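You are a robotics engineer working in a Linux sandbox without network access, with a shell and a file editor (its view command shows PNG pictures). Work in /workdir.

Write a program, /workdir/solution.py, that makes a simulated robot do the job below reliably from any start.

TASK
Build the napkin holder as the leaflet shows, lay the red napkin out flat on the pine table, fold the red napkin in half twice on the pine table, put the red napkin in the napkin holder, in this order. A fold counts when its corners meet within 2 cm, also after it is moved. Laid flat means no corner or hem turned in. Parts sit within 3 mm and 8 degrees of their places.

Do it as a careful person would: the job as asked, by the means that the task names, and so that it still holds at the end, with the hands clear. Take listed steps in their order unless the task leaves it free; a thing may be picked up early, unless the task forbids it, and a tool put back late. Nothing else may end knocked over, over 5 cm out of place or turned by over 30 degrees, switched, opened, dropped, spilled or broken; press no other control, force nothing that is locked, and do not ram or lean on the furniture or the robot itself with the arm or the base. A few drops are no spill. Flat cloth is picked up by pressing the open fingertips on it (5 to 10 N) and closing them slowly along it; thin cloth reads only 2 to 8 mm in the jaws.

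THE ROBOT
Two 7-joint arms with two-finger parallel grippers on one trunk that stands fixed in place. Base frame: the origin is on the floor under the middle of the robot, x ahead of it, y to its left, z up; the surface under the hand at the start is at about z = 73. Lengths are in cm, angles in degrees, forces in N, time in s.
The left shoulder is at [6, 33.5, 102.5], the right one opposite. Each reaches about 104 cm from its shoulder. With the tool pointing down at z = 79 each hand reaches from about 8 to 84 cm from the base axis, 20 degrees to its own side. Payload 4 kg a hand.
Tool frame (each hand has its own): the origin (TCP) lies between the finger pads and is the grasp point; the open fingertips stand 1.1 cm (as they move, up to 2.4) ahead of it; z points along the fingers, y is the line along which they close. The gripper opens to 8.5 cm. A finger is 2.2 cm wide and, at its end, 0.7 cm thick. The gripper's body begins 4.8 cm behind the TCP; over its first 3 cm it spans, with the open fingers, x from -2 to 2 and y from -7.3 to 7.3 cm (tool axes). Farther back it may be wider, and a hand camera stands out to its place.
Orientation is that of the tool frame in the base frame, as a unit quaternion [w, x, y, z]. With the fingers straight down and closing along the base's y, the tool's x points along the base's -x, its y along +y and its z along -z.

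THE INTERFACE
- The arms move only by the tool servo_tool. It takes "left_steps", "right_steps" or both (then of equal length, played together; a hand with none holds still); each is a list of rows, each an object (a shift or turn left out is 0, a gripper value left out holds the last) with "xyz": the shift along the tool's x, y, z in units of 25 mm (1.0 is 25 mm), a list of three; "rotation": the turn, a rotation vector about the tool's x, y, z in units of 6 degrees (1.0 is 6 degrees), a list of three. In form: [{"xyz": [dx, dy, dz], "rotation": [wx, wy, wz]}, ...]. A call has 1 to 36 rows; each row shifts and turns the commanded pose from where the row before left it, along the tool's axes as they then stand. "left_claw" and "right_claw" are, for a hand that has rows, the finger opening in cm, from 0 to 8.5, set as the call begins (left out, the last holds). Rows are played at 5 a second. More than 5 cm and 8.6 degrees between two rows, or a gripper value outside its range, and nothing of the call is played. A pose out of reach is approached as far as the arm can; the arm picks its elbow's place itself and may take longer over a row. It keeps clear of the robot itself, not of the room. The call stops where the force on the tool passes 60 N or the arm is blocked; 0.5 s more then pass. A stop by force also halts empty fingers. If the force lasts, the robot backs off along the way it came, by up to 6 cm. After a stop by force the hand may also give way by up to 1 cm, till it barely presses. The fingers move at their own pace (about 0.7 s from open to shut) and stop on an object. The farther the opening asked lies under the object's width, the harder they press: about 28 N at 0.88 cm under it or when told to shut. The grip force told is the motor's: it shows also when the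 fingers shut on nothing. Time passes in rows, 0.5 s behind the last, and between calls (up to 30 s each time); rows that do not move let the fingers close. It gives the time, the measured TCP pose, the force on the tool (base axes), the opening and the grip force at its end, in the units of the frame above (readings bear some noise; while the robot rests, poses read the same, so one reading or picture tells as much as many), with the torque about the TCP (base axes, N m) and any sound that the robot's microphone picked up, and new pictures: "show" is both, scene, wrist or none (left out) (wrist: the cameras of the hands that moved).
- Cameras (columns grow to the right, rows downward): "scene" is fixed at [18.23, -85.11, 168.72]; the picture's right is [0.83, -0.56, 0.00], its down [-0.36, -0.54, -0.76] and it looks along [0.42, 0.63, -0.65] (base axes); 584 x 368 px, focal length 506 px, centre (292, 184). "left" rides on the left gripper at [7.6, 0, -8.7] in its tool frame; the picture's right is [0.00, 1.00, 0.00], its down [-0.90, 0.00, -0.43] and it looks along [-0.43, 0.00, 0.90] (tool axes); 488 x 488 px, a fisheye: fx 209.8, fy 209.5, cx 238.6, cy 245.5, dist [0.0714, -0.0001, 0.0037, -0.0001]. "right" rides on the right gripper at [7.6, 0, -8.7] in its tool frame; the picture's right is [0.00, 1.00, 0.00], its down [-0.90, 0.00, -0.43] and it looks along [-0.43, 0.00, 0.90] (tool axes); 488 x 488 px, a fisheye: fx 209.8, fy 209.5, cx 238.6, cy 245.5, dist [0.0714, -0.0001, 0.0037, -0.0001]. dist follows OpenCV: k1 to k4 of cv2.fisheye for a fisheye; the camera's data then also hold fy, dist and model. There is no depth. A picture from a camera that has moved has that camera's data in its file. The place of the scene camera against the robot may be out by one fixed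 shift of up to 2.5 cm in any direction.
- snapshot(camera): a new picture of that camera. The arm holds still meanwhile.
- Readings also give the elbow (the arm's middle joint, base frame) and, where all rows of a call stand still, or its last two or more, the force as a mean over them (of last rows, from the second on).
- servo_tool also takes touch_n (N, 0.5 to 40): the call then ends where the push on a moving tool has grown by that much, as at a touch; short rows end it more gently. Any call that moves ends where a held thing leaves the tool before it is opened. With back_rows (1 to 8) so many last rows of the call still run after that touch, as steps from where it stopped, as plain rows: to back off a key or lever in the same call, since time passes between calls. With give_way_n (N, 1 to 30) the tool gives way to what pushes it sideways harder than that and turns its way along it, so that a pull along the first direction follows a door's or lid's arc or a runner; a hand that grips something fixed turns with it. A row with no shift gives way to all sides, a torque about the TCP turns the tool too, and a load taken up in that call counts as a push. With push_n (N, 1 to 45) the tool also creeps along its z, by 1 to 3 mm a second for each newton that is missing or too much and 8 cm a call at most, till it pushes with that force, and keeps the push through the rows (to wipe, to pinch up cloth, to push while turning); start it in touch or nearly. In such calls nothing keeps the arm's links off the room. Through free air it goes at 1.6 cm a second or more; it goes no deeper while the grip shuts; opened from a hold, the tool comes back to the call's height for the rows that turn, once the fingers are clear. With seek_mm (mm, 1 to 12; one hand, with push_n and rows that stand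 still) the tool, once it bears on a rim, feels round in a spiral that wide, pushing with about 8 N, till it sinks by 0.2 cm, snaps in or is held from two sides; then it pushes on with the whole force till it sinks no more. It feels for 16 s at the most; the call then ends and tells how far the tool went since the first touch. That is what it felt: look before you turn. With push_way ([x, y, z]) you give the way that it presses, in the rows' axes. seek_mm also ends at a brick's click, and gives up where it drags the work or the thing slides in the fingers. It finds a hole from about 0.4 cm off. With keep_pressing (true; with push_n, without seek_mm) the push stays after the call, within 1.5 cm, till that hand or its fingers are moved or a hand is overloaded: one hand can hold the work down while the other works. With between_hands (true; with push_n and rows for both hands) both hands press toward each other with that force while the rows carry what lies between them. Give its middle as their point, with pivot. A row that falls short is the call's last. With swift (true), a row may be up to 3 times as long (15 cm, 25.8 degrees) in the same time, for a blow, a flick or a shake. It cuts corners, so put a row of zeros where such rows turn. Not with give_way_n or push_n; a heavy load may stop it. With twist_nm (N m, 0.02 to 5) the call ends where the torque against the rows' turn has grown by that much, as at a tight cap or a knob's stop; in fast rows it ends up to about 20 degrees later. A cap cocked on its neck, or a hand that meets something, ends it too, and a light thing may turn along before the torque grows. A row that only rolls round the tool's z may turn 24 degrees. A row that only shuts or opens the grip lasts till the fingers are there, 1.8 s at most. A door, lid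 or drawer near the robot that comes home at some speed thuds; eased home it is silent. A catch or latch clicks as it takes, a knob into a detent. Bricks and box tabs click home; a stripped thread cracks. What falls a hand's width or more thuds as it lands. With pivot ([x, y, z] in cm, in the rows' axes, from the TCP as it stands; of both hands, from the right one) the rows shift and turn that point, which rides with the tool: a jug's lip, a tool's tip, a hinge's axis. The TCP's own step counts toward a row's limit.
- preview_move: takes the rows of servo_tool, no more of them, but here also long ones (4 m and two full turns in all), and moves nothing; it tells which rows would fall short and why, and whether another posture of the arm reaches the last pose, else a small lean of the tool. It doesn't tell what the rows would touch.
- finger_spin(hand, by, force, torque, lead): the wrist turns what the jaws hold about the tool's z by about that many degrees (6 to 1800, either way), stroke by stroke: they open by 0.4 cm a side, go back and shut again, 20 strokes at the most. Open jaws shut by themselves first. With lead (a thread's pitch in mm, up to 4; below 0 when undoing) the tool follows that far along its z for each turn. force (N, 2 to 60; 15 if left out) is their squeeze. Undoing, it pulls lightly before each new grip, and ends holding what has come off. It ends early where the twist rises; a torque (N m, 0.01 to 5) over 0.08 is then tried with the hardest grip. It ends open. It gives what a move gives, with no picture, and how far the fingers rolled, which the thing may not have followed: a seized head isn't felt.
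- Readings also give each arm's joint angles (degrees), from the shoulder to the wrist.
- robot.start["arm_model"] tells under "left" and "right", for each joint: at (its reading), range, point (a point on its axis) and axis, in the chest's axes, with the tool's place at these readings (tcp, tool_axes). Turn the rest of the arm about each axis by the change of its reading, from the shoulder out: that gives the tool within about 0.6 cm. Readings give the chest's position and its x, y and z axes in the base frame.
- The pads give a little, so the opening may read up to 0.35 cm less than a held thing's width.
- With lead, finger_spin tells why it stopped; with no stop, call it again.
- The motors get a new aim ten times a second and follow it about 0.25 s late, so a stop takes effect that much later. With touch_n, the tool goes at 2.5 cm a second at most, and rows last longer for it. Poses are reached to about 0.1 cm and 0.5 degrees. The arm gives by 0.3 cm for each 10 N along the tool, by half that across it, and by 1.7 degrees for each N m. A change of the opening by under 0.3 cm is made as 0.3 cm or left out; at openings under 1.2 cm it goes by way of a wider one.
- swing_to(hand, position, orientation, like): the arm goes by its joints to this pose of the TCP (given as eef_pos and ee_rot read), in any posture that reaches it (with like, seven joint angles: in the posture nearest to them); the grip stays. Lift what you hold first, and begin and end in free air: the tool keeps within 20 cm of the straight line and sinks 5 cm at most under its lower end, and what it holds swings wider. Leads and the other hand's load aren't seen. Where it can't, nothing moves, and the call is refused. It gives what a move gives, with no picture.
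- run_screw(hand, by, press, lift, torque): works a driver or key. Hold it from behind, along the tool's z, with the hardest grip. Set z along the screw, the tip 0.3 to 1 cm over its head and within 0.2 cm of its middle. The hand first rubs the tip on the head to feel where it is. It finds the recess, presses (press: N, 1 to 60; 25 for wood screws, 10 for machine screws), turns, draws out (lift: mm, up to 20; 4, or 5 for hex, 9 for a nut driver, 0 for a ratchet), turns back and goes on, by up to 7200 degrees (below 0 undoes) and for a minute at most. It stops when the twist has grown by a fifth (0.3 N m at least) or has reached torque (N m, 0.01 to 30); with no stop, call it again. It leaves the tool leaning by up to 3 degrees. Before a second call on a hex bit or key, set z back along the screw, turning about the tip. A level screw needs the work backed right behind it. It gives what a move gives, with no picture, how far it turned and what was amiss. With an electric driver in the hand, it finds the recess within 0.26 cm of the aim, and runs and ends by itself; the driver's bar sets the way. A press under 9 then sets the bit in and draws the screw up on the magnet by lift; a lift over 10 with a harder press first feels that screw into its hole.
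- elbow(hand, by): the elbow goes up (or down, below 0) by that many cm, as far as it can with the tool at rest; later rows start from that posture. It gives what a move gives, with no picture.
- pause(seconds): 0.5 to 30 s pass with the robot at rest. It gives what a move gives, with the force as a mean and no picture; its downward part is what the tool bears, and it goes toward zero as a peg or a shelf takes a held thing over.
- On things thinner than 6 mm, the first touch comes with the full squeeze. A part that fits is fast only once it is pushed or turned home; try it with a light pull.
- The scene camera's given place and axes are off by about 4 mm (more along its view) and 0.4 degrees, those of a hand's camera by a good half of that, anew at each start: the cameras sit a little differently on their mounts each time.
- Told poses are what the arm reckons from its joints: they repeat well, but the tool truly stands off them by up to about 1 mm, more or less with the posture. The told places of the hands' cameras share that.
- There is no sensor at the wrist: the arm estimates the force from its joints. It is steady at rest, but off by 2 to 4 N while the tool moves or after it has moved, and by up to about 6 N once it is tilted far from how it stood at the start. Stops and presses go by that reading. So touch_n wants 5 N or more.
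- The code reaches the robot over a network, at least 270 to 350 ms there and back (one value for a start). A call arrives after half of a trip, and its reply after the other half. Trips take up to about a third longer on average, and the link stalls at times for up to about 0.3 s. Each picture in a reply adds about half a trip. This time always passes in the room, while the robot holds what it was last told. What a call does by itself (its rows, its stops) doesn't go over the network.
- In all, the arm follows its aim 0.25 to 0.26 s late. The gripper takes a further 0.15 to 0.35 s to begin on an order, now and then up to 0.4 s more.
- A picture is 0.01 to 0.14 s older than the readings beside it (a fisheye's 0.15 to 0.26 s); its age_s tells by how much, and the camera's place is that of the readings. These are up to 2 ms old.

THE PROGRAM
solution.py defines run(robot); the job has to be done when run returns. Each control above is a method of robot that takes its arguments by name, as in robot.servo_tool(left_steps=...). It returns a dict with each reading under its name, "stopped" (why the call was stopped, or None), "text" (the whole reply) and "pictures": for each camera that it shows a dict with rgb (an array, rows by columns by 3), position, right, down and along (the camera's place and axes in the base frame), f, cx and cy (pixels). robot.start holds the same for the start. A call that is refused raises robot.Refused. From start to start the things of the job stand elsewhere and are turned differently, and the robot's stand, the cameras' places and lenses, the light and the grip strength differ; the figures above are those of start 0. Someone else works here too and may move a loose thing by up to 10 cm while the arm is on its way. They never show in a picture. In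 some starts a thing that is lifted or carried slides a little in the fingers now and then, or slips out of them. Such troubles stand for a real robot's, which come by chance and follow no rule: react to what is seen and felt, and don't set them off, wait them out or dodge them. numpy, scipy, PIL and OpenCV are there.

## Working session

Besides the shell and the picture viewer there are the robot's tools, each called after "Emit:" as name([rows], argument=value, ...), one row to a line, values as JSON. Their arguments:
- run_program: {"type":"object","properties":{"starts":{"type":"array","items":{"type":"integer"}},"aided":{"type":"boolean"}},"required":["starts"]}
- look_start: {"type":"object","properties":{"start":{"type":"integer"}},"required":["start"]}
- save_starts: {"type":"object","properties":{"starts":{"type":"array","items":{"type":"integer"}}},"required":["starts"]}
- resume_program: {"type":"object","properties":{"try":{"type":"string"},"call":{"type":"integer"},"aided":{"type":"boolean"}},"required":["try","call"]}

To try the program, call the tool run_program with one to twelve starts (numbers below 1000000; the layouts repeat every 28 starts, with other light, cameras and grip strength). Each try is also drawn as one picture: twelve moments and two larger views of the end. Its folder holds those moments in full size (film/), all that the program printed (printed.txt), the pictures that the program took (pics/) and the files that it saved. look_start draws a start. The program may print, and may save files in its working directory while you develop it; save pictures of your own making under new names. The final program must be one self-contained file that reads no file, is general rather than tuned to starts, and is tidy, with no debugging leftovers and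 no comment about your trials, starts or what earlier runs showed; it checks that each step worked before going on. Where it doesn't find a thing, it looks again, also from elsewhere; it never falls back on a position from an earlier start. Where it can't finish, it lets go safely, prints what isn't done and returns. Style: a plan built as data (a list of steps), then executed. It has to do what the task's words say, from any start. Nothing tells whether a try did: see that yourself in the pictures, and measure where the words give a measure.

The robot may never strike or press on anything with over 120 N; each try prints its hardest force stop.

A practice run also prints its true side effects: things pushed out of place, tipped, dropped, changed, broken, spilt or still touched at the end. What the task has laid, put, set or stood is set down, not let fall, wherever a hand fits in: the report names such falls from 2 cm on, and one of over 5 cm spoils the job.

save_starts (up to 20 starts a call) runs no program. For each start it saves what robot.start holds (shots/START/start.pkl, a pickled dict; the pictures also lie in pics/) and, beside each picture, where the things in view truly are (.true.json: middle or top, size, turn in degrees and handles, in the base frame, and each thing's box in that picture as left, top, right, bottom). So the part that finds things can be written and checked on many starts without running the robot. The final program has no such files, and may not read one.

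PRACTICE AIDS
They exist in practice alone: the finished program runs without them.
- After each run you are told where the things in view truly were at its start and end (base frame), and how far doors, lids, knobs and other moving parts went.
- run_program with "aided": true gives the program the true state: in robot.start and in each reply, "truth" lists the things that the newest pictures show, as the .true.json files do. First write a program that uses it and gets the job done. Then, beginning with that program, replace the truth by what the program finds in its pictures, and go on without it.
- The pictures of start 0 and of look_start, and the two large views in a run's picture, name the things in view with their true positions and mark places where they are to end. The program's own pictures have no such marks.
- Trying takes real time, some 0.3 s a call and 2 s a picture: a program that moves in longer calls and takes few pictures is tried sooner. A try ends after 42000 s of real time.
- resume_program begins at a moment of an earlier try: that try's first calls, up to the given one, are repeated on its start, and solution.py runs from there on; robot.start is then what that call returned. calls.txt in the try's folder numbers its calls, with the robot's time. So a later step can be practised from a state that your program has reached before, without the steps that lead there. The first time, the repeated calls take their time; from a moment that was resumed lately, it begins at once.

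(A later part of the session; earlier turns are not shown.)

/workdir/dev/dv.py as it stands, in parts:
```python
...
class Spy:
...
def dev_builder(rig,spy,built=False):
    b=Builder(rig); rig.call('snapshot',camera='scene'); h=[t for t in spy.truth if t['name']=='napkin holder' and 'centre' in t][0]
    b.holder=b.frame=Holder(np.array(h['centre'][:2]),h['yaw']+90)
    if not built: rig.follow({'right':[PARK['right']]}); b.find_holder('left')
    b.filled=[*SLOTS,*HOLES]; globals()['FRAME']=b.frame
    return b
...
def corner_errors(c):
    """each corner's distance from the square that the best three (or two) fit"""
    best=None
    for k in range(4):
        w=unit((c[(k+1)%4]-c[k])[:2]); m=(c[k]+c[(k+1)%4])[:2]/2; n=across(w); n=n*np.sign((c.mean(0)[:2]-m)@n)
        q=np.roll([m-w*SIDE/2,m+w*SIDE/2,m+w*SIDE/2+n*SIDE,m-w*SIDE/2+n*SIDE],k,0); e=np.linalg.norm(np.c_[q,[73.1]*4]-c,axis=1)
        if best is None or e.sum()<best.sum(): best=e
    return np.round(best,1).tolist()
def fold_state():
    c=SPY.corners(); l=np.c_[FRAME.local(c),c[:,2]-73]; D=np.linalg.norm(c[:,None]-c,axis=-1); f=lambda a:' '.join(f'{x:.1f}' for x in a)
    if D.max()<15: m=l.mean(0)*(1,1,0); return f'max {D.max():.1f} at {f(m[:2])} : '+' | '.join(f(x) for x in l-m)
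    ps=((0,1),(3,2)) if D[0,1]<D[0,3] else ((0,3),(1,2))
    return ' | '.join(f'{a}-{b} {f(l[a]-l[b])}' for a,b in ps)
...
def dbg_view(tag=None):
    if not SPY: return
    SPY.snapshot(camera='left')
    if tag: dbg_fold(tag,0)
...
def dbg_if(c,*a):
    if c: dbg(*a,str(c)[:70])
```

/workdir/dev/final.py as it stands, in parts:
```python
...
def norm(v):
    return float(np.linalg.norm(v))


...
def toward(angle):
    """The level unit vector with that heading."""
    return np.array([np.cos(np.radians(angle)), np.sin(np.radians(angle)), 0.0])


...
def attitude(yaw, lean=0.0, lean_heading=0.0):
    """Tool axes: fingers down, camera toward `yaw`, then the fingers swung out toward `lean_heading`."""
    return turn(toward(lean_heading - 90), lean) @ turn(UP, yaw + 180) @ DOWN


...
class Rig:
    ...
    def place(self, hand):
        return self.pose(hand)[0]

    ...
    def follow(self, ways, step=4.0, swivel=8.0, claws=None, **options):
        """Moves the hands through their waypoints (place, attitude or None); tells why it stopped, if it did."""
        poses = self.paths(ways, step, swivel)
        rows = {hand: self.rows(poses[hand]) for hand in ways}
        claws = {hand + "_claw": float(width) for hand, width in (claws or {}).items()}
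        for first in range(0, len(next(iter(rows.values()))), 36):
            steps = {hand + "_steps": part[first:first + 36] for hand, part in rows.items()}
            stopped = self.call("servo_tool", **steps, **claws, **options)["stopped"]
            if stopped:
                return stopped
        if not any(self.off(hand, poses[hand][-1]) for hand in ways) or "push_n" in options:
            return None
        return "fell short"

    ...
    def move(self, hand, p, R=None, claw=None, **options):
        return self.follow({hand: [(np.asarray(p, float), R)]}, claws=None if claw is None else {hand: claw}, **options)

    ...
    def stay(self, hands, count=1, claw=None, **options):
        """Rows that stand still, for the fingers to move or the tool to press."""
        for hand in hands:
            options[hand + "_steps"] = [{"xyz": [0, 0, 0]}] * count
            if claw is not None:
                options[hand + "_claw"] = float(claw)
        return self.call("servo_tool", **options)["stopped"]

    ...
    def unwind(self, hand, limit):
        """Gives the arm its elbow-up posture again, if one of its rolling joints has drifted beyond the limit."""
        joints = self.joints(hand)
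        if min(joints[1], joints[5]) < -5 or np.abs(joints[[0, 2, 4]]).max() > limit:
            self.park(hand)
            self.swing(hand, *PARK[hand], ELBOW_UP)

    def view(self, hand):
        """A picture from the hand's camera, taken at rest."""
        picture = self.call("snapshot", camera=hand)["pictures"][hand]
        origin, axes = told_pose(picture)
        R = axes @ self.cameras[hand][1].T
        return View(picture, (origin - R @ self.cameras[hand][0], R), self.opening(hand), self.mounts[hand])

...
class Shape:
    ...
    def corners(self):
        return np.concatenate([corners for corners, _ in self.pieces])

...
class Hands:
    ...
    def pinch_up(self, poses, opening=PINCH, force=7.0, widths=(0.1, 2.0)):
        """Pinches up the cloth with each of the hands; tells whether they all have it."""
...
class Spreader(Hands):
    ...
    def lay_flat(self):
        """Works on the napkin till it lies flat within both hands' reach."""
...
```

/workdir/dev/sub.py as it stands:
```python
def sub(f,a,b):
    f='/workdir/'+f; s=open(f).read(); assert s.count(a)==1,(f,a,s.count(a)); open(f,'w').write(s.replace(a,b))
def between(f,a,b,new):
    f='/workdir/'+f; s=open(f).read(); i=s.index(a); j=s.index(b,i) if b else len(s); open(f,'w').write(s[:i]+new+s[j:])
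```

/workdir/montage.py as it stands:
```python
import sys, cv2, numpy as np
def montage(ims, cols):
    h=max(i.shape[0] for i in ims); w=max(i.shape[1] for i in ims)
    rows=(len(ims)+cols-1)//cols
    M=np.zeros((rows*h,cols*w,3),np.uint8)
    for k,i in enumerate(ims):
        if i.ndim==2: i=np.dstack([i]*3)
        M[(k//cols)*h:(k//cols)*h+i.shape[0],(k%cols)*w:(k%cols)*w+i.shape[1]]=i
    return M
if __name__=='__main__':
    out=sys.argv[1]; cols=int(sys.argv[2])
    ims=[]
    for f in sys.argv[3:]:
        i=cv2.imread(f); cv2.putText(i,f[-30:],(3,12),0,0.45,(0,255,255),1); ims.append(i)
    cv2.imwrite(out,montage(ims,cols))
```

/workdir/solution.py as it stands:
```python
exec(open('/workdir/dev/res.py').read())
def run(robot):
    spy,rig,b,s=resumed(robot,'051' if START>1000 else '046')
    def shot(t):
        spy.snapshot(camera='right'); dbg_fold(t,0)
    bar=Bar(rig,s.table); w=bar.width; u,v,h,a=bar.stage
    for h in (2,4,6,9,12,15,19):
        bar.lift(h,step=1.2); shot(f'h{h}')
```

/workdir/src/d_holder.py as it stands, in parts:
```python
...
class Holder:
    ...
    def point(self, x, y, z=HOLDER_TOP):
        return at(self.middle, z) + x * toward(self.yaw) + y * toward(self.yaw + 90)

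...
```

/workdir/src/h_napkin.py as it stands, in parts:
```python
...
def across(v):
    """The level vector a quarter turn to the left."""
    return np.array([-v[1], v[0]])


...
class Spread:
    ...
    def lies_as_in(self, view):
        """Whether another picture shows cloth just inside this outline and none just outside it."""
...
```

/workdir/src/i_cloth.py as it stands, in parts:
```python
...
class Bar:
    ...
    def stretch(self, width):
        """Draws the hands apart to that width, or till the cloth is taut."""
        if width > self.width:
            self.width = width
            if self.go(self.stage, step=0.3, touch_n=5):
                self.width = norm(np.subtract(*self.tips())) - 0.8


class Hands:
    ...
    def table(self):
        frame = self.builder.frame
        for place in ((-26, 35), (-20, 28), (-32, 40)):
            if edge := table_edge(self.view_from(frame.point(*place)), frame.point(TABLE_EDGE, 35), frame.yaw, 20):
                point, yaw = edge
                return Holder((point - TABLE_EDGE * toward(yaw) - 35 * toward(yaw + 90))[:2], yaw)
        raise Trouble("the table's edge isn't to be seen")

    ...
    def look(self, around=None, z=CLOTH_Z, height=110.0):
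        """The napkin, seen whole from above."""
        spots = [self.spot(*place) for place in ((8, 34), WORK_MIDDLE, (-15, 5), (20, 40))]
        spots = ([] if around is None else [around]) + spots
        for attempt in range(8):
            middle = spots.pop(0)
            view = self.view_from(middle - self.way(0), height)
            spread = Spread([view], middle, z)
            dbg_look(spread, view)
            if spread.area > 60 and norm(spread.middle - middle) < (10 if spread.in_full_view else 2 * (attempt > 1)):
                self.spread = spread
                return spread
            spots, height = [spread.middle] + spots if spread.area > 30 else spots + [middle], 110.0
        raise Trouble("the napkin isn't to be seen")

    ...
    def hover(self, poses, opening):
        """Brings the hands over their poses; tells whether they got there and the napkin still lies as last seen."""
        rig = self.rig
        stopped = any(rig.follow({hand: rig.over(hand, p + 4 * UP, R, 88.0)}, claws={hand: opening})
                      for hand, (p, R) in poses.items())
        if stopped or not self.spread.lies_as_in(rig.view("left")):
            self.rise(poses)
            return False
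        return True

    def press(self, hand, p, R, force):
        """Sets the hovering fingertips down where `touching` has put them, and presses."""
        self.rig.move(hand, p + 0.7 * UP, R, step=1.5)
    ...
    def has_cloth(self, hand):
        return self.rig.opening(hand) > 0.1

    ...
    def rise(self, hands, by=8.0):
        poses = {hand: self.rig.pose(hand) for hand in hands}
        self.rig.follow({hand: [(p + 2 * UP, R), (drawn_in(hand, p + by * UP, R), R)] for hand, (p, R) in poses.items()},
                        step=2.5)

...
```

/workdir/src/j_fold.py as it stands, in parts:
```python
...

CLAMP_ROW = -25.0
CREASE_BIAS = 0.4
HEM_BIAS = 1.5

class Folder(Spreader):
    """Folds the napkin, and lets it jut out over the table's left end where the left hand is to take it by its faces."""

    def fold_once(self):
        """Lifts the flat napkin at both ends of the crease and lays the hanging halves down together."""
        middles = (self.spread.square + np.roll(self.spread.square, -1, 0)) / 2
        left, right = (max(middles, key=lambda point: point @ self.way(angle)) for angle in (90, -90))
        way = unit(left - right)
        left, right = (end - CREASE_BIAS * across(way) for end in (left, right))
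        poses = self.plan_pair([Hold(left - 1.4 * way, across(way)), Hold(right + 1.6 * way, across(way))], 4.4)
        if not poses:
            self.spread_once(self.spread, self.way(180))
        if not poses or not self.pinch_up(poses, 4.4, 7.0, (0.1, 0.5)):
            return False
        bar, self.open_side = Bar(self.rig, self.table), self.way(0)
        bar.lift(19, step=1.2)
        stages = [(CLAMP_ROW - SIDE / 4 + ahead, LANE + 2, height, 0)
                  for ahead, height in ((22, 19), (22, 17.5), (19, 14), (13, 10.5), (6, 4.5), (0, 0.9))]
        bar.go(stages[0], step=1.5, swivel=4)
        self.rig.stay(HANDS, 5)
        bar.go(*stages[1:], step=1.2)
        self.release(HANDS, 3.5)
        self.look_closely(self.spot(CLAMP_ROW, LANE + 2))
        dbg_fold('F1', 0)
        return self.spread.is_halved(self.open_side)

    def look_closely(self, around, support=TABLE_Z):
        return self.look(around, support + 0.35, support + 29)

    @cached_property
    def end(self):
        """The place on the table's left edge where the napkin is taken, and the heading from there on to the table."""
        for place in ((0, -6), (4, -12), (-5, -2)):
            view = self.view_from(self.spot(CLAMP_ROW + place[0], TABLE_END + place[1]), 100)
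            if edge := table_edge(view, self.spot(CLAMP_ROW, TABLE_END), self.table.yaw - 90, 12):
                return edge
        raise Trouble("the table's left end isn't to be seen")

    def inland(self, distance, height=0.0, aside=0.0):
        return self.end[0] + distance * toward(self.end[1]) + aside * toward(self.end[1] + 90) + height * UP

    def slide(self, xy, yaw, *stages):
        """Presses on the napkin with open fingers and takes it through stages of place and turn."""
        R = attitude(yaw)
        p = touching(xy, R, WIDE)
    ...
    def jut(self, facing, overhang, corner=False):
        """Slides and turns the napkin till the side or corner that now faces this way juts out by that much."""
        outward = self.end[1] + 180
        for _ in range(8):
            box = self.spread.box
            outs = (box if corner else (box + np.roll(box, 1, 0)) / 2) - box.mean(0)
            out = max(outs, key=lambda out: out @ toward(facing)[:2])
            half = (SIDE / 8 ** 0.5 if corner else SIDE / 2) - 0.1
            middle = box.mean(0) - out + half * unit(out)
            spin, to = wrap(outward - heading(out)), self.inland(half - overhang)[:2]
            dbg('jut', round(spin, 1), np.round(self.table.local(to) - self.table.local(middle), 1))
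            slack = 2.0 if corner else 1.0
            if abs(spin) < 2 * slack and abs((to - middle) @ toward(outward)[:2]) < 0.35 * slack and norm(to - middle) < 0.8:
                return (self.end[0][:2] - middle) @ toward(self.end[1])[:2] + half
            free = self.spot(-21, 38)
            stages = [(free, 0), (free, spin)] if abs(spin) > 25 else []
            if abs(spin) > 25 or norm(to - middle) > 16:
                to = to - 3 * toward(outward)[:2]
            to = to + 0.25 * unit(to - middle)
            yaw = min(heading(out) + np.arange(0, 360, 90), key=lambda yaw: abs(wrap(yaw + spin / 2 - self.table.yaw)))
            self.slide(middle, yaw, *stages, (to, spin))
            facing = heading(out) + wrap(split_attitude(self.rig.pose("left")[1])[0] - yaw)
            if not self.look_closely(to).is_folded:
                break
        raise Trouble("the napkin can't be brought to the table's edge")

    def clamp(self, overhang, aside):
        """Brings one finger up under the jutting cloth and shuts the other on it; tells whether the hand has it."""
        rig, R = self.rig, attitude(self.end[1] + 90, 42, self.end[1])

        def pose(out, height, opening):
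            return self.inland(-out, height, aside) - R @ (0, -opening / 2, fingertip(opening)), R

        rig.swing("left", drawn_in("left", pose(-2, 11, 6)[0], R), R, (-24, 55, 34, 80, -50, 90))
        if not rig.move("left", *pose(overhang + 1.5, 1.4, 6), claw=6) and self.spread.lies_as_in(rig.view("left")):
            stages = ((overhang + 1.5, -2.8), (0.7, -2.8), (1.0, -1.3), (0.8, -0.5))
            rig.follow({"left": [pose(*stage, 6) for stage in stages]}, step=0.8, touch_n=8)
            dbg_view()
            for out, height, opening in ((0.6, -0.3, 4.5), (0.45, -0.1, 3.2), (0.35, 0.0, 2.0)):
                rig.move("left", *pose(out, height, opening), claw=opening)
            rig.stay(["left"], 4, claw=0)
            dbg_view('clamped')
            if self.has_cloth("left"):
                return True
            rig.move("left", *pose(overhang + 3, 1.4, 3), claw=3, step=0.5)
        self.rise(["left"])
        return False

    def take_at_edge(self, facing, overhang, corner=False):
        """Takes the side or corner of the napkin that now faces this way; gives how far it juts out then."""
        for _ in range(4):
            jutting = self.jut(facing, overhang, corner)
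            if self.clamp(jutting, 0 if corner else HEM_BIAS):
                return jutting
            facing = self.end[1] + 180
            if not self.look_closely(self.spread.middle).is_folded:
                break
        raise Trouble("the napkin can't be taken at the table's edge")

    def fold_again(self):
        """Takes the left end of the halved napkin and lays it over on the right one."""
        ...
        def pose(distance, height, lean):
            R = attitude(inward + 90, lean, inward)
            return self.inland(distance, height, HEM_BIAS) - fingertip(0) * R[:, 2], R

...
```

```bash
cd /workdir && cat > dev/z.py <<'E'
exec(open('dev/sub.py').read())
f='src/j_fold.py'
sub(f,'CLAMP_ROW = -25.0\n','CLAMP_ROWS, CLAMP_LEAN = range(-25, -31, -1), 42\n')
sub(f,'''    def fold_once(self):
''','''    @cached_property
    def row(self):
        """How far along the table's left end the napkin is taken, so that the left hand still reaches under it."""
        R = attitude(self.table.yaw, CLAMP_LEAN, self.table.yaw - 90)
        return min(CLAMP_ROWS, key=lambda row: max(stretch("left", self.table.point(row, TABLE_END + 3, TABLE_Z), R), 67.5))

    def fold_once(self):
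''')
s=open(f).read().replace('CLAMP_ROW ','self.row ').replace('CLAMP_ROW,','self.row,'); open(f,'w').write(s)
sub(f,'attitude(self.end[1] + 90, 42, self.end[1])','attitude(self.end[1] + 90, CLAMP_LEAN, self.end[1])')
sub(f,'''        for _ in range(8):
            box = self.spread.box''','''        for attempt in range(8):
            box = self.spread.box''')
sub(f,'slack = 2.0 if corner else 1.0','slack = (2.0 if corner else 1.0) * max(1, (attempt + 2) / 4)')
between(f,'''        if not rig.move("left", *pose(overhang + 1.5, 1.4, 6), claw=6)''','''    def take_at_edge''','''        if not rig.move("left", *pose(overhang + 1.5, 1.4, 6), claw=6) and self.spread.lies_as_in(rig.view("left")):
            stages = ((overhang + 1.5, -2.8), (0.7, -2.8), (1.0, -1.3), (0.8, -0.5))
            stopped = rig.follow({"left": [pose(*stage, 6) for stage in stages]}, step=0.8, touch_n=8)
            dbg_if(stopped, 'CLAMPSTOP')
            if not rig.off("left", pose(*stages[-1], 6)):
                for out, height, opening in ((0.6, -0.3, 4.5), (0.45, -0.1, 3.2), (0.35, 0.0, 2.0)):
                    rig.move("left", *pose(out, height, opening), claw=opening)
                rig.stay(["left"], 4, claw=0)
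                dbg_view('clamped')
                if self.has_cloth("left"):
                    return True
            rig.follow({"left": [(rig.place("left") - 4 * toward(self.end[1]), R), pose(overhang + 3, 1.4, 4)]},
                       claws={"left": 4}, step=0.5)
        self.rise(["left"])
        return False

''')
f='src/i_cloth.py'
sub(f,'''            self.rise(poses)
            return False
        return True
''','''            self.rise(poses)
            for hand in poses if stopped else ():
                rig.unwind(hand, 0)
            return False
        return True
''')
E
python dev/z.py; grep -n "row" src/j_fold.py; grep -n "def point" -A6 src/d_holder.py; grep -h "touch_n': 8" runs/05[01]*/log.txt | sed 's/.*real [0-9]* //; s/| l.*//' | sort | uniq -c
```

```text
14:    def row(self):
17:        return min(CLAMP_ROWS, key=lambda row: max(stretch("left", self.table.point(row, TABLE_END + 3, TABLE_Z), R), 67.5))
32:        stages = [(self.row - SIDE / 4 + ahead, LANE + 2, height, 0)
38:        self.look_closely(self.spot(self.row, LANE + 2))
49:            view = self.view_from(self.spot(self.row + place[0], TABLE_END + place[1]), 100)
50:            if edge := table_edge(view, self.spot(self.row, TABLE_END), self.table.yaw - 90, 12):
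21:    def point(self, x, y, z=HOLDER_TOP):
22-        return at(self.middle, z) + x * toward(self.yaw) + y * toward(self.yaw + 90)
23-
24-    def local(self, p):
25-        return ((np.asarray(p)[..., :2] - self.middle) @ turn(UP, self.yaw)[:2, :2])
26-
27-    def socket(self, name):
     21  
      1  | r [42.15, -29.11, 76.54] w 5.6 g 0.1 F [-0.2, -1.2, 1.3] j [2, 36, -4, 122, 6, 22, -7]
      1  | r [42.73, -24.09, 76.48] w 5.64 g 0.0 F [1.3, 0.5, 1.7] j [7, 37, -8, 120, 12, 24, -14]
      1  | r [43.77, -28.52, 76.78] w 5.59 g 0.0 F [-0.2, 0.3, 1.8] j [-18, 37, -18, 135, 25, -6, 18]
      1  | r [44.44, -22.75, 76.49] w 5.64 g 0.1 F [0.7, -0.9, -0.1] j [15, 38, 0, 116, 0, 26, 0]
      1  | r [45.42, -25.31, 76.77] w 5.66 g 0.0 F [0.6, 1.0, 0.6] j [23, 36, 12, 135, 13, -9, -26]
      1  | r [45.7, -19.22, 76.41] w 5.64 g 0.0 F [0.0, 0.1, 0.0] j [26, 40, 10, 112, -13, 29, 10]
      1  | r [46.51, -15.0, 76.66] w 5.6 g 0.1 F [1.2, 0.5, 1.4] j [24, 38, -2, 117, 12, 16, -24]
      1  | r [46.54, -25.26, 76.51] w 5.6 g 0.0 F [0.0, -0.6, -1.3] j [11, 39, 1, 113, -2, 28, -5]
      1  | r [47.37, -22.88, 76.76] w 5.63 g 0.1 F [-1.1, -0.5, 0.5] j [23, 36, 8, 130, -6, -6, -10]
      1  | r [47.73, -13.77, 75.84] w 5.65 g 0.0 F [-1.3, -1.9, 2.7] j [67, 50, 34, 114, 16, 19, -99]
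      1  | r [48.98, -23.99, 76.72] w 5.64 g 0.2 F [0.1, -0.2, -0.2] j [-20, 67, -68, 133, 115, 75, -128]
      1  | r [49.41, -35.35, 76.67] w 5.62 g 0.0 F [2.3, 1.8, 2.2] j [-3, 37, 1, 119, -1, 14, 2]
      1  | r [49.47, -27.45, 76.63] w 5.62 g 0.0 F [1.6, 0.2, 2.4] j [10, 38, 2, 119, 1, 14, -11]
      1  | r [50.24, -27.32, 77.82] w 5.6 g 0.0 F [-1.2, 0.2, 0.6] j [12, 36, 7, 117, -12, 18, 8]
      1  | r [50.5, -22.83, 77.68] w 5.66 g 0.1 F [-0.3, 0.4, -0.5] j [12, 41, -1, 104, 1, 35, -7]
      1  | r [51.04, -11.75, 76.71] w 5.64 g 0.0 F [-2.8, 2.3, -2.6] j [52, 43, 24, 124, -6, -10, -30]
      1  | r [52.31, -18.71, 76.47] w 5.66 g 0.1 F [1.2, 1.3, -0.6] j [18, 44, 3, 99, -4, 37, -22]
      1  | r [52.51, -24.86, 77.88] w 5.64 g 0.0 F [0.3, -0.5, -1.0] j [3, 39, -11, 111, 22, 22, -25]
      1  | r [52.56, -28.66, 77.79] w 5.66 g 0.0 F [1.4, -1.4, -0.7] j [16, 39, 10, 111, -3, 23, -31]
      1  | r [53.37, 4.93, 79.6] w 3.16 g 19.6 F [0.0, -0.3, 1.2] j [28, 50, -17, 81, 17, 41, -2]
      1  | r [53.89, -2.13, 78.55] w 3.16 g 26.7 F [1.9, -1.3, 0.2] j [22, 69, -17, 132, -4, -89, 15]
      1  | r [54.14, 7.05, 79.41] w 3.16 g 26.8 F [-1.0, -2.4, 0.7] j [34, 58, -12, 62, 12, 62, 2]
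      1  | r [54.18, -27.39, 77.87] w 5.61 g 0.0 F [-1.7, 0.1, 2.1] j [11, 39, 6, 129, 8, -18, -10]
      1  | r [54.35, -12.01, 79.26] w 3.12 g 19.7 F [2.0, 0.6, 1.1] j [20, 46, -5, 88, 5, 46, -9]
      1  | r [54.43, -34.22, 77.8] w 5.6 g 0.1 F [-1.4, -2.3, 0.1] j [3, 39, 6, 110, -11, 22, 9]
      1  | r [54.47, -19.0, 77.73] w 5.66 g 0.0 F [0.0, -0.1, 0.7] j [6, 46, -16, 93, 17, 43, 31]
      1  | r [54.52, -19.32, 77.71] w 5.61 g 0.1 F [-1.0, -1.4, -0.2] j [6, 46, -15, 93, 16, 42, 39]
      1  | r [54.9, -51.26, 75.68] w 6.05 g 0.1 F [-0.9, 0.3, 1.2] j [1, 58, 46, 86, -49, 64, -100]
      1  | r [54.92, -9.94, 79.43] w 3.12 g 26.1 F [0.5, 0.6, 0.6] j [21, 47, -7, 85, 6, 49, -12]
      1  | r [54.94, -15.78, 79.36] w 3.16 g 31.3 F [0.8, -0.9, 0.7] j [20, 45, 0, 90, 0, 45, -7]
      1  | r [55.27, -24.8, 77.82] w 5.59 g 0.0 F [0.6, -0.1, 0.6] j [11, 40, 1, 106, 3, 23, -12]
      1  | r [55.38, -1.36, 79.24] w 5.62 g 0.0 F [0.5, 1.2, 0.3] j [28, 52, -9, 73, 9, 55, -9]
      1  | r [55.53, -22.67, 79.69] w 3.16 g 43.2 F [-1.2, -0.7, 0.0] j [14, 36, 3, 115, -6, 9, 3]
      1  | r [55.6, 1.42, 79.58] w 3.12 g 31.7 F [-0.4, 0.6, -0.1] j [26, 49, -15, 82, 15, 41, -3]
      1  | r [55.81, -5.06, 78.64] w 3.12 g 36.3 F [-0.4, -1.0, -0.2] j [-4, 79, -40, 132, 4, -85, 45]
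      1  | r [56.04, -2.38, 78.59] w 3.12 g 19.9 F [1.0, 0.9, 1.1] j [34, 52, 5, 74, -5, 54, -58]
      1  | r [56.13, -12.9, 79.55] w 3.12 g 36.2 F [0.0, 0.9, 1.3] j [18, 47, -7, 85, 7, 48, -14]
      1  | r [56.22, -25.19, 77.86] w 5.62 g 0.0 F [0.7, 0.8, -1.4] j [9, 41, 0, 104, 2, 25, -5]
      1  | r [56.28, -11.4, 79.52] w 3.16 g 29.8 F [0.7, 0.0, -1.1] j [20, 48, -6, 83, 6, 49, 0]
      1  | r [56.7, 4.17, 79.42] w 3.04 g 37.2 F [0.2, -0.1, -0.3] j [26, 59, -23, 61, 22, 64, -5]
      1  | r [56.83, -2.84, 78.47] w 5.64 g 0.1 F [0.4, 1.0, -0.4] j [16, 73, -6, 37, -20, 94, -45]
      1  | r [56.93, -0.39, 78.6] w 3.12 g 26.9 F [-0.7, -0.2, 1.1] j [26, 61, 1, 57, -14, 71, -50]
      1  | r [57.05, 5.69, 79.54] w 3.0 g 29.8 F [0.8, -1.6, 0.5] j [34, 59, -8, 57, 8, 64, 1]
      1  | r [57.07, 0.12, 78.8] w 3.12 g 20.3 F [3.1, 2.8, 2.7] j [24, 66, -15, 126, -5, -81, 14]
      1  | r [57.08, -27.16, 77.96] w 5.64 g 0.1 F [-0.6, 1.1, 0.5] j [10, 40, 2, 124, -11, -13, 4]
      1  | r [57.14, -18.19, 79.48] w 3.12 g 31.6 F [0.9, 1.1, 1.6] j [12, 46, -6, 87, 6, 48, -8]
      1  | r [57.15, -1.94, 79.25] w 5.61 g 0.1 F [0.7, -1.2, 0.6] j [27, 54, -9, 70, 8, 57, -6]
      1  | r [57.17, 8.16, 79.35] w 3.04 g 43.9 F [0.6, 0.8, 0.9] j [35, 62, -10, 52, 9, 66, 6]
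      1  | r [57.18, -11.45, 79.33] w 3.13 g 35.6 F [-1.1, -0.9, 0.5] j [18, 49, -8, 82, 7, 50, -3]
      1  | r [57.18, -4.37, 79.35] w 5.64 g 0.0 F [0.8, 0.4, 0.3] j [23, 53, -11, 73, 11, 55, -6]
      1  | r [57.19, -0.88, 78.64] w 5.66 g 0.1 F [0.3, 1.4, 1.0] j [18, 75, -5, 33, -22, 96, -46]
      1  | r [57.3, -3.54, 78.96] w 2.92 g 35.5 F [-2.2, 1.7, 8.3] j [-9, 85, -51, 128, 3, -83, 57]
      1  | r [57.32, -3.7, 83.09] w 3.09 g 36.1 F [0.4, 0.0, 0.8] j [-15, 90, -67, 131, 176, 82, -105] ## right hand out of reach, approached as far as the arm can: row 1 (row 1: joint 5 at its end (1 is at the shoulder); short by 0.7 cm and 0.0 degrees)
      1  | r [57.38, -21.33, 77.92] w 5.62 g 0.1 F [-0.2, -0.1, -0.2] j [15, 40, 2, 111, 5, 9, -11]
      1  | r [57.63, -5.38, 79.54] w 3.05 g 43.1 F [0.4, -0.5, -0.1] j [29, 52, 2, 74, -2, 55, -2]
      1  | r [57.77, -0.95, 79.46] w 3.12 g 31.8 F [0.5, 2.7, 1.2] j [25, 49, -10, 81, 8, 41, 6]
      1  | r [58.08, -13.3, 79.48] w 3.0 g 34.2 F [-1.5, 0.9, 3.9] j [27, 48, 11, 82, -11, 51, 10]
      1  | r [58.19, -39.82, 76.44] w 5.6 g 0.0 F [-0.3, -0.1, 0.1] j [-1, 48, 12, 90, -12, 43, 8]
      1  | r [58.27, 0.97, 79.18] w 5.6 g 0.0 F [0.8, 0.9, 1.7] j [29, 57, -8, 63, 8, 60, -7]
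      1  | r [58.32, -13.32, 79.34] w 3.12 g 35.5 F [-0.2, 1.5, 0.5] j [26, 49, 10, 81, -9, 51, 9]
      1  | r [58.34, -32.37, 78.89] w 3.16 g 0.2 F [-0.3, 1.7, 1.8] j [-2, 39, -2, 112, -3, 9, -3]
      1  | r [58.49, -8.96, 79.46] w 3.04 g 44.1 F [-1.0, 0.6, 0.6] j [23, 51, -3, 76, 3, 53, -7]
      1  | r [58.55, -29.87, 77.61] w 5.59 g 0.1 F [0.5, 1.0, 1.3] j [-6, 48, -15, 88, 16, 46, -6]
      1  | r [58.82, 5.62, 79.34] w 3.13 g 35.8 F [1.6, 0.4, 1.2] j [33, 61, -8, 53, 8, 66, 0]
      1  | r [58.92, -22.64, 77.97] w 5.56 g 0.0 F [1.2, 0.5, 1.3] j [15, 41, 3, 109, 13, 11, -26]
      1  | r [59.09, -40.59, 75.89] w 5.61 g 0.1 F [0.2, 1.3, 1.3] j [-23, 59, 6, 78, -41, 65, -44]
      1  | r [59.21, -12.99, 79.36] w 3.16 g 41.7 F [0.0, 0.7, 0.9] j [19, 50, -3, 78, 2, 52, -1]
      1  | r [59.82, -40.21, 77.62] w 5.6 g 0.0 F [0.1, 0.5, 0.4] j [-4, 49, 8, 85, -8, 46, 8]
      1  | r [60.14, -29.47, 77.07] w 5.62 g 0.0 F [-1.2, 0.9, 1.9] j [-17, 52, -2, 94, -51, 46, -51]
      1  | r [60.27, -22.38, 78.0] w 3.16 g 0.2 F [1.3, 1.3, 1.5] j [-7, 55, -34, 81, 34, 55, 64]
      1  | r [60.34, 3.95, 79.36] w 3.04 g 34.6 F [-0.9, -0.2, -0.1] j [35, 61, 2, 52, -2, 66, 4]
      1  | r [60.4, -39.54, 77.84] w 5.59 g 0.0 F [1.3, 0.5, 2.2] j [-8, 42, -1, 107, 0, 12, 3]
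      1  | r [60.87, -6.4, 78.71] w 3.12 g 31.9 F [-0.8, 0.5, 2.2] j [-13, 82, -47, 125, 6, -74, 53]
      1  | r [60.98, -41.35, 75.85] w 5.64 g 0.0 F [-1.8, 2.1, -0.9] j [-24, 60, 3, 74, -39, 65, -47]
      1  | r [61.04, -35.9, 76.67] w 5.62 g 0.1 F [1.1, 0.8, 0.9] j [11, 49, 15, 90, -4, 38, -62]
      1  | r [61.16, -13.3, 79.35] w 3.16 g 33.2 F [0.5, -1.0, -0.3] j [18, 52, -3, 74, 3, 54, -2]
      1  | r [61.21, -34.44, 77.7] w 5.6 g 0.0 F [0.4, -0.8, 0.6] j [-1, 49, 2, 83, -1, 47, 39]
      1  | r [61.35, -13.37, 79.51] w 3.0 g 32.6 F [-0.3, 0.2, 0.8] j [18, 52, -3, 74, 3, 55, -2]
      1  | r [61.64, -18.66, 79.66] w 3.11 g 0.1 F [0.2, -0.4, 0.3] j [25, 51, 20, 77, -19, 56, -45]
      1  | r [61.84, -31.87, 77.86] w 5.66 g 0.1 F [1.1, -1.3, -0.6] j [15, 43, 14, 114, 0, -5, -18]
      1  | r [61.94, 4.32, 79.37] w 3.12 g 41.7 F [-1.7, 0.5, 0.2] j [30, 64, -9, 47, 9, 70, -1]
      1  | r [61.95, -41.55, 75.82] w 5.59 g 0.1 F [-0.4, -0.6, 0.8] j [-29, 64, -7, 66, -28, 68, -52]
      1  | r [62.24, -31.45, 78.26] w 3.08 g 0.2 F [1.1, 1.3, 2.0] j [-8, 43, -10, 103, 5, 15, 12]
      1  | r [62.28, -5.69, 79.31] w 5.62 g 0.1 F [1.9, 1.3, 0.7] j [21, 57, -10, 62, 10, 61, -2]
      1  | r [62.42, -33.16, 78.23] w 3.08 g 0.0 F [-0.7, 0.3, 0.3] j [4, 45, 6, 93, -10, 33, 8]
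      1  | r [62.5, -3.43, 78.64] w 5.65 g 0.0 F [-3.0, -1.4, 2.7] j [35, 52, -10, 89, 69, 40, 67]
      1  | r [62.58, -3.47, 78.76] w 3.13 g 35.4 F [-2.1, -0.7, 1.4] j [51, 52, 21, 88, 18, 25, -70]
      1  | r [62.87, 2.65, 79.62] w 0.6 g 19.0 F [1.1, 1.4, 0.7] j [29, 64, -9, 47, 8, 70, -33]
      1  | r [63.08, -23.76, 78.72] w 3.16 g 0.0 F [0.6, 1.1, -1.7] j [-15, 51, -25, 88, 0, 35, 78]
      1  | r [63.11, 4.58, 79.88] w 0.59 g 26.0 F [0.6, -1.8, -0.3] j [32, 59, -10, 58, 17, 56, -42]
      1  | r [63.24, -23.06, 78.26] w 3.09 g 0.1 F [0.7, -0.2, 0.9] j [-5, 50, -22, 88, 22, 37, 6]
      1  | r [63.32, -7.95, 79.75] w 0.6 g 19.3 F [0.1, 0.4, 0.0] j [19, 57, -10, 62, 10, 62, -27]
      1  | r [63.95, -5.97, 79.64] w 0.59 g 24.8 F [-1.3, -1.6, -0.5] j [20, 59, -12, 58, 12, 64, -28]
      1  | r [64.21, 3.79, 79.48] w 3.04 g 32.9 F [-0.1, 0.2, -1.0] j [31, 67, -6, 39, 5, 74, 0]
      1  | r [64.24, 3.69, 79.37] w 3.08 g 33.1 F [0.3, -1.0, 1.4] j [31, 67, -6, 38, 6, 75, 0]
      1  | r [64.29, -12.62, 79.62] w 0.6 g 30.5 F [0.1, -0.4, -0.6] j [17, 56, -5, 64, 4, 60, -24]
      1  | r [64.54, -1.78, 78.68] w 3.12 g 41.8 F [-3.6, 4.7, -2.4] j [-10, 83, -52, 116, 1, -67, 57]
      1  | r [64.79, -2.14, 79.76] w 0.6 g 30.3 F [0.6, 1.1, 1.5] j [26, 62, -3, 49, 3, 69, -31]
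      1  | r [65.36, 1.36, 79.9] w 0.6 g 35.3 F [-0.2, -0.9, 0.3] j [26, 60, -14, 58, 21, 57, -44]
      1  | r [65.38, -9.36, 79.81] w 0.6 g 35.7 F [-0.5, -0.5, 1.6] j [15, 59, -17, 58, 16, 64, -31]
      1  | r [65.45, -33.78, 78.9] w 3.15 g 0.0 F [0.6, 1.1, 2.2] j [3, 43, 4, 106, -17, 4, 18]
      1  | r [65.54, -20.19, 77.71] w 5.64 g 0.1 F [0.1, -1.3, 0.8] j [10, 56, -4, 68, 4, 56, 3]
      1  | r [65.62, -19.94, 79.8] w 0.59 g 40.6 F [-0.7, -0.5, 0.6] j [18, 54, 12, 68, -12, 59, -11]
      1  | r [65.69, 2.89, 79.89] w 0.59 g 28.1 F [0.4, 1.1, -1.4] j [35, 60, 3, 54, 4, 57, -37]
      1  | r [65.98, -1.08, 79.27] w 5.64 g 0.0 F [-1.5, 0.6, -1.0] j [25, 65, -8, 44, 8, 71, -2]
      1  | r [66.3, 5.83, 79.85] w 0.6 g 42.2 F [0.1, 1.1, 0.5] j [34, 63, -3, 47, 9, 61, -35]
      1  | r [66.4, -9.46, 79.91] w 0.59 g 41.9 F [-0.9, 0.2, 1.3] j [33, 54, 19, 70, -14, 49, -20]
      1  | r [66.52, -23.56, 78.11] w 3.16 g 0.2 F [0.4, -0.1, 0.9] j [18, 57, 10, 65, 2, 60, -99]
      1  | r [66.6, -23.53, 78.29] w 3.12 g 0.1 F [1.2, -0.6, 1.2] j [15, 59, 6, 61, 3, 65, -99]
      1  | r [66.66, -8.65, 79.69] w 0.61 g 34.2 F [-0.7, -0.2, 0.8] j [17, 61, -13, 53, 12, 67, -32]
      1  | r [66.7, -15.2, 80.23] w 0.61 g 30.4 F [-1.7, -0.5, 6.1] j [20, 51, 5, 74, -1, 46, -19]
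      1  | r [66.7, -40.48, 76.57] w 5.66 g 0.0 F [0.8, 0.3, 0.0] j [-14, 58, -14, 67, 14, 56, 65]
      1  | r [66.74, -32.87, 77.99] w 5.6 g 0.1 F [0.6, 2.3, -0.4] j [2, 46, 1, 95, 5, 19, -12]
      1  | r [67.0, -43.71, 76.57] w 5.62 g 0.1 F [2.6, 0.7, 1.9] j [7, 58, 25, 70, -14, 53, -69]
      1  | r [67.02, -34.83, 76.49] w 5.64 g 0.0 F [-0.7, -0.1, 0.1] j [-2, 57, -1, 68, 1, 55, 8]
      1  | r [67.13, -26.14, 77.97] w 3.17 g 0.0 F [0.6, -0.3, -0.3] j [-9, 62, -36, 65, 36, 64, 62]
      1  | r [67.2, -4.69, 79.93] w 0.6 g 42.1 F [0.1, 1.4, 0.1] j [23, 57, -7, 63, 12, 52, -29]
      1  | r [67.22, -4.66, 79.75] w 0.61 g 30.3 F [2.1, 2.2, 1.1] j [26, 64, 4, 46, -4, 71, -25]
      1  | r [67.35, 2.0, 79.94] w 0.61 g 34.4 F [-1.3, 0.4, 1.8] j [29, 63, -9, 50, 16, 61, -44]
      1  | r [67.71, -2.31, 79.81] w 0.6 g 18.2 F [1.3, 2.4, 0.2] j [5, 67, -35, 52, 15, 61, 67]
      1  | r [67.75, -10.41, 79.77] w 0.6 g 33.4 F [-0.6, 0.1, -0.4] j [22, 61, 7, 52, -7, 68, -24]
      1  | r [67.83, -41.18, 76.66] w 5.64 g 0.1 F [2.0, -0.5, 1.5] j [6, 58, 20, 68, -8, 54, -75]
      1  | r [67.88, -22.44, 78.36] w 3.12 g 0.1 F [0.7, 0.5, -0.1] j [-28, 72, -57, 66, 28, 57, 73]
      1  | r [67.97, -40.98, 78.3] w 3.08 g 0.0 F [0.2, 0.5, 0.6] j [14, 61, 36, 65, -24, 62, -48]
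      1  | r [68.25, -0.4, 79.98] w 0.59 g 25.4 F [-1.7, 1.6, 0.1] j [-2, 72, -49, 54, 20, 56, 67]
      1  | r [68.42, -39.05, 76.62] w 5.64 g 0.0 F [-1.2, 0.6, -2.0] j [-21, 62, -23, 63, 12, 58, 84]
      1  | r [68.57, -9.99, 79.83] w 0.6 g 39.5 F [-1.3, 0.6, -1.6] j [33, 52, 16, 77, -2, 35, -31]
      1  | r [68.66, -34.4, 76.34] w 5.62 g 0.1 F [-0.8, -1.0, -1.4] j [-1, 59, 0, 63, 0, 58, 2]
      1  | r [68.68, -38.07, 77.26] w 3.13 g 0.1 F [-1.5, -1.3, 1.8] j [17, 50, 20, 98, 25, 9, -54]
      1  | r [68.73, 0.15, 80.06] w 0.6 g 33.4 F [-0.4, -0.6, -1.6] j [36, 63, 15, 49, -9, 61, -33]
      1  | r [68.97, -28.06, 78.94] w 3.08 g 0.0 F [-0.6, 0.0, 0.2] j [5, 46, 2, 98, -18, 8, 24]
      1  | r [69.82, -26.19, 78.05] w 3.12 g 0.0 F [0.7, 0.2, -0.9] j [7, 60, 3, 58, -2, 63, -42]
      1  | r [69.83, -28.51, 78.23] w 3.12 g 0.0 F [0.8, -0.4, -1.4] j [-16, 61, -23, 63, 0, 56, 86]
      1  | r [69.94, -37.74, 75.74] w 5.62 g 0.0 F [0.0, -0.9, -0.2] j [-8, 67, 9, 48, -23, 74, -55]
      1  | r [69.99, -39.16, 77.9] w 3.17 g 0.1 F [-0.7, -0.8, 1.6] j [9, 56, 10, 73, 18, 45, -84]
      1  | r [70.2, -4.06, 80.1] w 0.6 g 35.6 F [-0.7, 0.4, 4.2] j [-5, 72, -50, 53, 21, 58, 67]
      1  | r [70.21, 0.32, 80.28] w 0.6 g 40.7 F [0.5, 0.5, 1.2] j [41, 60, 20, 60, -6, 47, -37]
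      1  | r [70.33, -2.7, 80.31] w 0.59 g 28.6 F [-1.3, 0.8, 2.1] j [-5, 74, -56, 52, 28, 58, 61]
      1  | r [70.46, -28.71, 78.22] w 3.12 g 0.1 F [-1.4, 0.9, -3.0] j [-40, 68, -54, 89, 34, 21, 40]
      1  | r [70.53, 5.67, 79.66] w 3.16 g 19.7 F [0.2, 2.0, 0.3] j [25, 62, -14, 56, 16, 44, -6]
      1  | r [70.54, -14.99, 79.89] w 0.59 g 41.5 F [-0.2, 1.3, 4.1] j [9, 61, -4, 54, -6, 63, 75]
      1  | r [70.92, -11.11, 79.7] w 0.59 g 31.1 F [-0.3, -0.5, -1.3] j [19, 66, 2, 42, -2, 73, -28]
      1  | r [70.98, 7.81, 79.66] w 3.12 g 27.3 F [-0.1, -1.9, -0.3] j [27, 64, -13, 50, 14, 48, -6]
      1  | r [71.16, -24.35, 77.99] w 3.12 g 0.0 F [0.8, 0.8, 0.2] j [-2, 65, -26, 52, 25, 67, 74]
      1  | r [71.76, -3.84, 80.13] w 0.61 g 34.6 F [-0.7, 0.5, 3.4] j [-4, 72, -49, 51, 21, 56, 64]
      1  | r [71.78, -11.19, 79.47] w 3.16 g 19.7 F [1.1, 0.0, 0.8] j [16, 68, -10, 37, 10, 76, -4]
      1  | r [71.93, -24.85, 77.97] w 3.12 g 0.0 F [-1.1, -0.2, -1.3] j [0, 65, -19, 50, 19, 68, 72]
      1  | r [71.97, -26.09, 77.98] w 3.09 g 0.0 F [-1.3, -0.6, 1.2] j [-4, 67, -30, 49, 29, 70, 66]
      1  | r [72.1, -0.68, 79.92] w 0.59 g 31.1 F [0.5, -0.7, -1.1] j [38, 62, 18, 55, -4, 49, -40]
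      1  | r [72.16, -9.35, 79.65] w 3.12 g 26.8 F [0.4, -0.5, -1.1] j [17, 60, -7, 55, 7, 55, -5]
      1  | r [72.29, -16.64, 79.53] w 3.08 g 32.1 F [0.1, -0.3, 1.5] j [12, 66, -7, 41, 7, 73, -5]
      1  | r [72.37, -26.34, 78.11] w 3.07 g 0.1 F [1.2, 0.2, 0.7] j [-12, 69, -41, 49, 30, 69, 74]
      1  | r [72.71, 0.61, 79.85] w 3.08 g 31.7 F [-2.0, 0.9, 0.4] j [22, 60, -9, 58, 11, 42, -5]
      1  | r [73.25, -12.01, 79.56] w 3.16 g 29.5 F [-0.8, -0.3, -0.5] j [17, 60, -1, 55, 2, 55, -6]
      1  | r [73.26, -13.35, 79.51] w 3.17 g 37.0 F [-0.3, -0.6, 2.1] j [10, 62, -17, 54, 19, 57, -12]
      1  | r [73.27, 1.0, 79.82] w 0.6 g 42.4 F [-0.1, 1.1, 1.5] j [2, 79, -41, 34, 1, 66, 84]
      1  | r [73.36, -24.41, 79.29] w 3.05 g 42.8 F [-0.1, 0.2, -0.1] j [10, 65, 8, 44, -7, 72, 5]
      1  | r [73.4, 3.91, 79.61] w 3.12 g 36.4 F [0.0, -0.9, 0.3] j [21, 65, -21, 50, 25, 48, -12]
      1  | r [73.41, -23.98, 78.25] w 3.16 g 0.2 F [1.0, -1.5, 0.3] j [-11, 54, -22, 86, 12, 15, 20]
      1  | r [73.68, 5.15, 79.56] w 3.08 g 30.0 F [1.3, 0.8, -1.7] j [28, 65, -5, 46, 6, 49, -4]
      1  | r [74.0, 9.06, 79.55] w 3.08 g 42.8 F [-0.1, 0.2, 0.5] j [9, 81, -76, 56, 92, 58, -35]
      1  | r [74.42, -12.95, 79.63] w 3.04 g 35.8 F [-1.2, 0.3, 2.4] j [16, 62, -1, 51, 3, 57, -8]
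      1  | r [74.51, -5.83, 79.81] w 0.6 g 40.4 F [-2.8, 0.3, -0.3] j [-12, 81, -66, 50, 31, 56, 64]
      1  | r [74.54, -18.98, 79.55] w 3.15 g 31.8 F [1.4, 0.6, 1.8] j [10, 60, -2, 56, 2, 55, 1]
      1  | r [74.54, -25.96, 78.14] w 2.08 g 0.1 F [-0.6, 1.1, 1.6] j [-18, 82, -43, 28, 4, 82, 101]
      1  | r [74.65, -41.77, 78.22] w 3.16 g 0.0 F [-0.3, 0.2, 0.7] j [-13, 65, -3, 46, -8, 66, 78]
      1  | r [74.73, -7.33, 79.56] w 3.05 g 42.8 F [-0.4, -0.9, 0.9] j [22, 65, 5, 43, -6, 62, 7]
      1  | r [75.02, -15.28, 79.6] w 3.08 g 34.9 F [-0.5, 0.2, 0.7] j [19, 62, 11, 52, -11, 57, -1]
      1  | r [75.15, -1.95, 79.52] w 3.15 g 31.9 F [1.0, 1.2, 1.8] j [22, 62, -6, 54, 5, 44, 1]
      1  | r [75.16, -28.85, 78.03] w 3.16 g 0.0 F [1.1, 0.6, -0.5] j [0, 74, -11, 27, 10, 83, 75]
      1  | r [75.22, 4.14, 79.6] w 3.13 g 35.7 F [-2.0, 0.9, 3.0] j [28, 60, -3, 62, 8, 27, -8]
      1  | r [75.24, 4.13, 79.6] w 3.09 g 35.8 F [-2.4, 0.6, 1.4] j [28, 60, -2, 62, 7, 28, -8]
      1  | r [75.28, -1.98, 79.7] w 3.08 g 32.0 F [0.4, 2.7, 1.7] j [21, 62, -6, 54, 5, 44, 2]
      1  | r [75.56, -7.85, 79.64] w 3.17 g 43.4 F [0.3, 0.6, -0.2] j [19, 66, -4, 41, 4, 63, -2]
      1  | r [75.87, -30.06, 77.97] w 3.12 g 0.0 F [0.4, -0.3, 1.4] j [-2, 71, -19, 34, 19, 77, 79]
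      1  | r [76.08, -27.89, 78.04] w 3.15 g 0.1 F [2.7, 0.5, 1.7] j [6, 70, 5, 34, -5, 76, -15]
      1  | r [76.16, -15.08, 79.58] w 3.12 g 42.0 F [-1.7, 1.3, -0.7] j [15, 64, 0, 47, 2, 60, -9]
      1  | r [76.26, -44.2, 77.98] w 3.15 g 0.1 F [0.5, 0.0, 2.2] j [-10, 67, 8, 43, -15, 66, -23]
      1  | r [76.27, -24.05, 78.01] w 3.12 g 0.0 F [1.1, 1.0, -0.2] j [2, 74, -25, 28, 24, 80, 79]
      1  | r [76.37, -29.4, 77.87] w 5.61 g 0.0 F [-0.4, 0.2, 2.6] j [3, 62, 0, 55, 1, 53, -5]
      1  | r [76.5, -6.97, 80.02] w 0.59 g 31.5 F [0.8, -2.0, -0.3] j [-11, 80, -60, 46, 24, 56, 68]
      1  | r [76.75, 1.81, 79.57] w 3.12 g 33.4 F [-1.8, 1.3, 0.0] j [31, 61, 9, 61, -10, 29, 2]
      1  | r [77.12, -20.97, 78.22] w 3.12 g 0.1 F [0.1, 0.1, 0.4] j [1, 75, -25, 26, 14, 79, 85]
      1  | r [77.16, -39.86, 75.63] w 5.64 g 0.0 F [0.7, 0.8, 0.9] j [-3, 77, 15, 24, -15, 81, -73]
      1  | r [77.41, -28.74, 78.08] w 3.12 g 0.0 F [-1.6, 0.8, -1.1] j [2, 74, -7, 25, 7, 80, 78]
      1  | r [77.68, -35.46, 78.26] w 3.12 g 0.0 F [0.9, -0.3, -0.3] j [-30, 85, -61, 31, 21, 75, 83]
      1  | r [77.72, -28.07, 78.17] w 3.08 g 0.0 F [1.2, 0.2, -0.9] j [12, 71, 18, 33, -8, 74, -86]
      1  | r [77.83, -15.91, 79.64] w 3.16 g 32.7 F [0.7, -0.1, -0.3] j [14, 66, 1, 42, 1, 62, -9]
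      1  | r [78.24, 2.03, 79.79] w 3.08 g 42.2 F [-1.4, 2.7, -1.5] j [28, 63, 5, 56, -3, 31, -3]
      1  | r [79.03, -28.92, 78.17] w 3.16 g 0.1 F [-2.5, 1.0, 0.3] j [-9, 77, -21, 24, 0, 79, 86]
      1  | r [80.87, 0.41, 79.62] w 3.08 g 33.2 F [1.1, 0.4, 0.3] j [18, 66, -11, 49, 4, 36, 12]
      1  | r [81.69, -20.53, 78.1] w 3.17 g 0.1 F [-0.2, 1.6, 0.0] j [1, 77, -29, 23, 20, 73, 86]
      1 stopped in row 8 (right hand): the force on the tool changed by as much as was asked; the  | r [69.42, -7.44, 80.51] w 0.6 g 30.4 F [-0.3, 1.5, 2.2] j [1, 64, -32, 56, 12, 58, 67]
      1 stopped in row 8 (right hand): the force on the tool changed by as much as was asked; the  | r [72.22, -10.29, 80.45] w 0.61 g 30.7 F [1.4, 0.2, 2.1] j [-3, 66, -25, 51, -8, 60, 85]
      1 stopped in row 9 (right hand): the force on the tool changed by as much as was asked; the  | r [65.42, -7.88, 79.59] w 0.59 g 29.2 F [1.4, -0.2, 0.9] j [22, 59, -1, 56, 1, 64, -26]
      1 stopped in row 9 (right hand): the force on the tool changed by as much as was asked; the  | r [72.9, -5.74, 80.41] w 0.6 g 33.7 F [0.9, 0.0, -0.3] j [2, 66, -23, 52, -9, 55, 77]
```

```bash
cd /workdir && cat > dev/z.py <<'E'
exec(open('dev/sub.py').read())
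f='src/j_fold.py'
sub(f,'CREASE_BIAS = 0.4\n','CREASE_PINCH, CREASE_BIAS = 4.4, 0.4\n')
sub(f,'across(way))], 4.4)','across(way))], CREASE_PINCH)')
sub(f,'self.pinch_up(poses, 4.4,','self.pinch_up(poses, CREASE_PINCH,')
E
python dev/z.py
cat > dev/sol_cyc.py <<'E'
exec(open('/workdir/dev/off.py').read())
import os,traceback
START=int(os.getcwd().split('start')[-1].split('_')[0])
class Cap(Exception): pass
_call=Rig.call
def call(self,c,**a):
    if self.reading['clock']>1300: raise Cap('time')
    return _call(self,c,**a)
Rig.call=call
def run(robot):
    global SPY,CREASE_PINCH
    SPY=spy=Spy(robot); rig=Rig(spy); b=dev_builder(rig,spy); s=Folder(rig,b); out=[]
    try:
        for k in range(8):
            CREASE_PINCH=(4.4,3.4)[(k+START)%2]
            t=rig.reading['clock']; ok=s.lay_flat(); t1=rig.reading['clock']; e=max(corner_errors(spy.corners()))
            good=s.fold_once(); c=spy.corners(); D=np.sort(np.linalg.norm(c[:,None]-c,axis=-1)[np.triu_indices(4,1)])[:2]
            print(f'{spy.n} flat {int(ok)} {t1-t:.0f}s e{e} P{CREASE_PINCH} {int(good)} {D[0]:.1f} {D[1]:.1f} pl{s.spread.pleats:.1f}')
            if good and (k>=3 or rig.reading['clock']>750): break
        print('F2',s.row,s.fold_again(),fold_state()[:8])
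        if s.row!=-25: s.take_at_edge(s.table.yaw-45,3.0,True); print('corner',rig.opening('left'))
    except Cap as e: print('CAP',e,spy.n)
    except Exception: print(traceback.format_exc()[-300:])
E
cp dev/sol_cyc.py solution.py; python -c "exec(open('solution.py').read().replace(\"int(os.getcwd().split('start')[-1].split('_')[0])\",'0'))"
```

```text
(no output)
```

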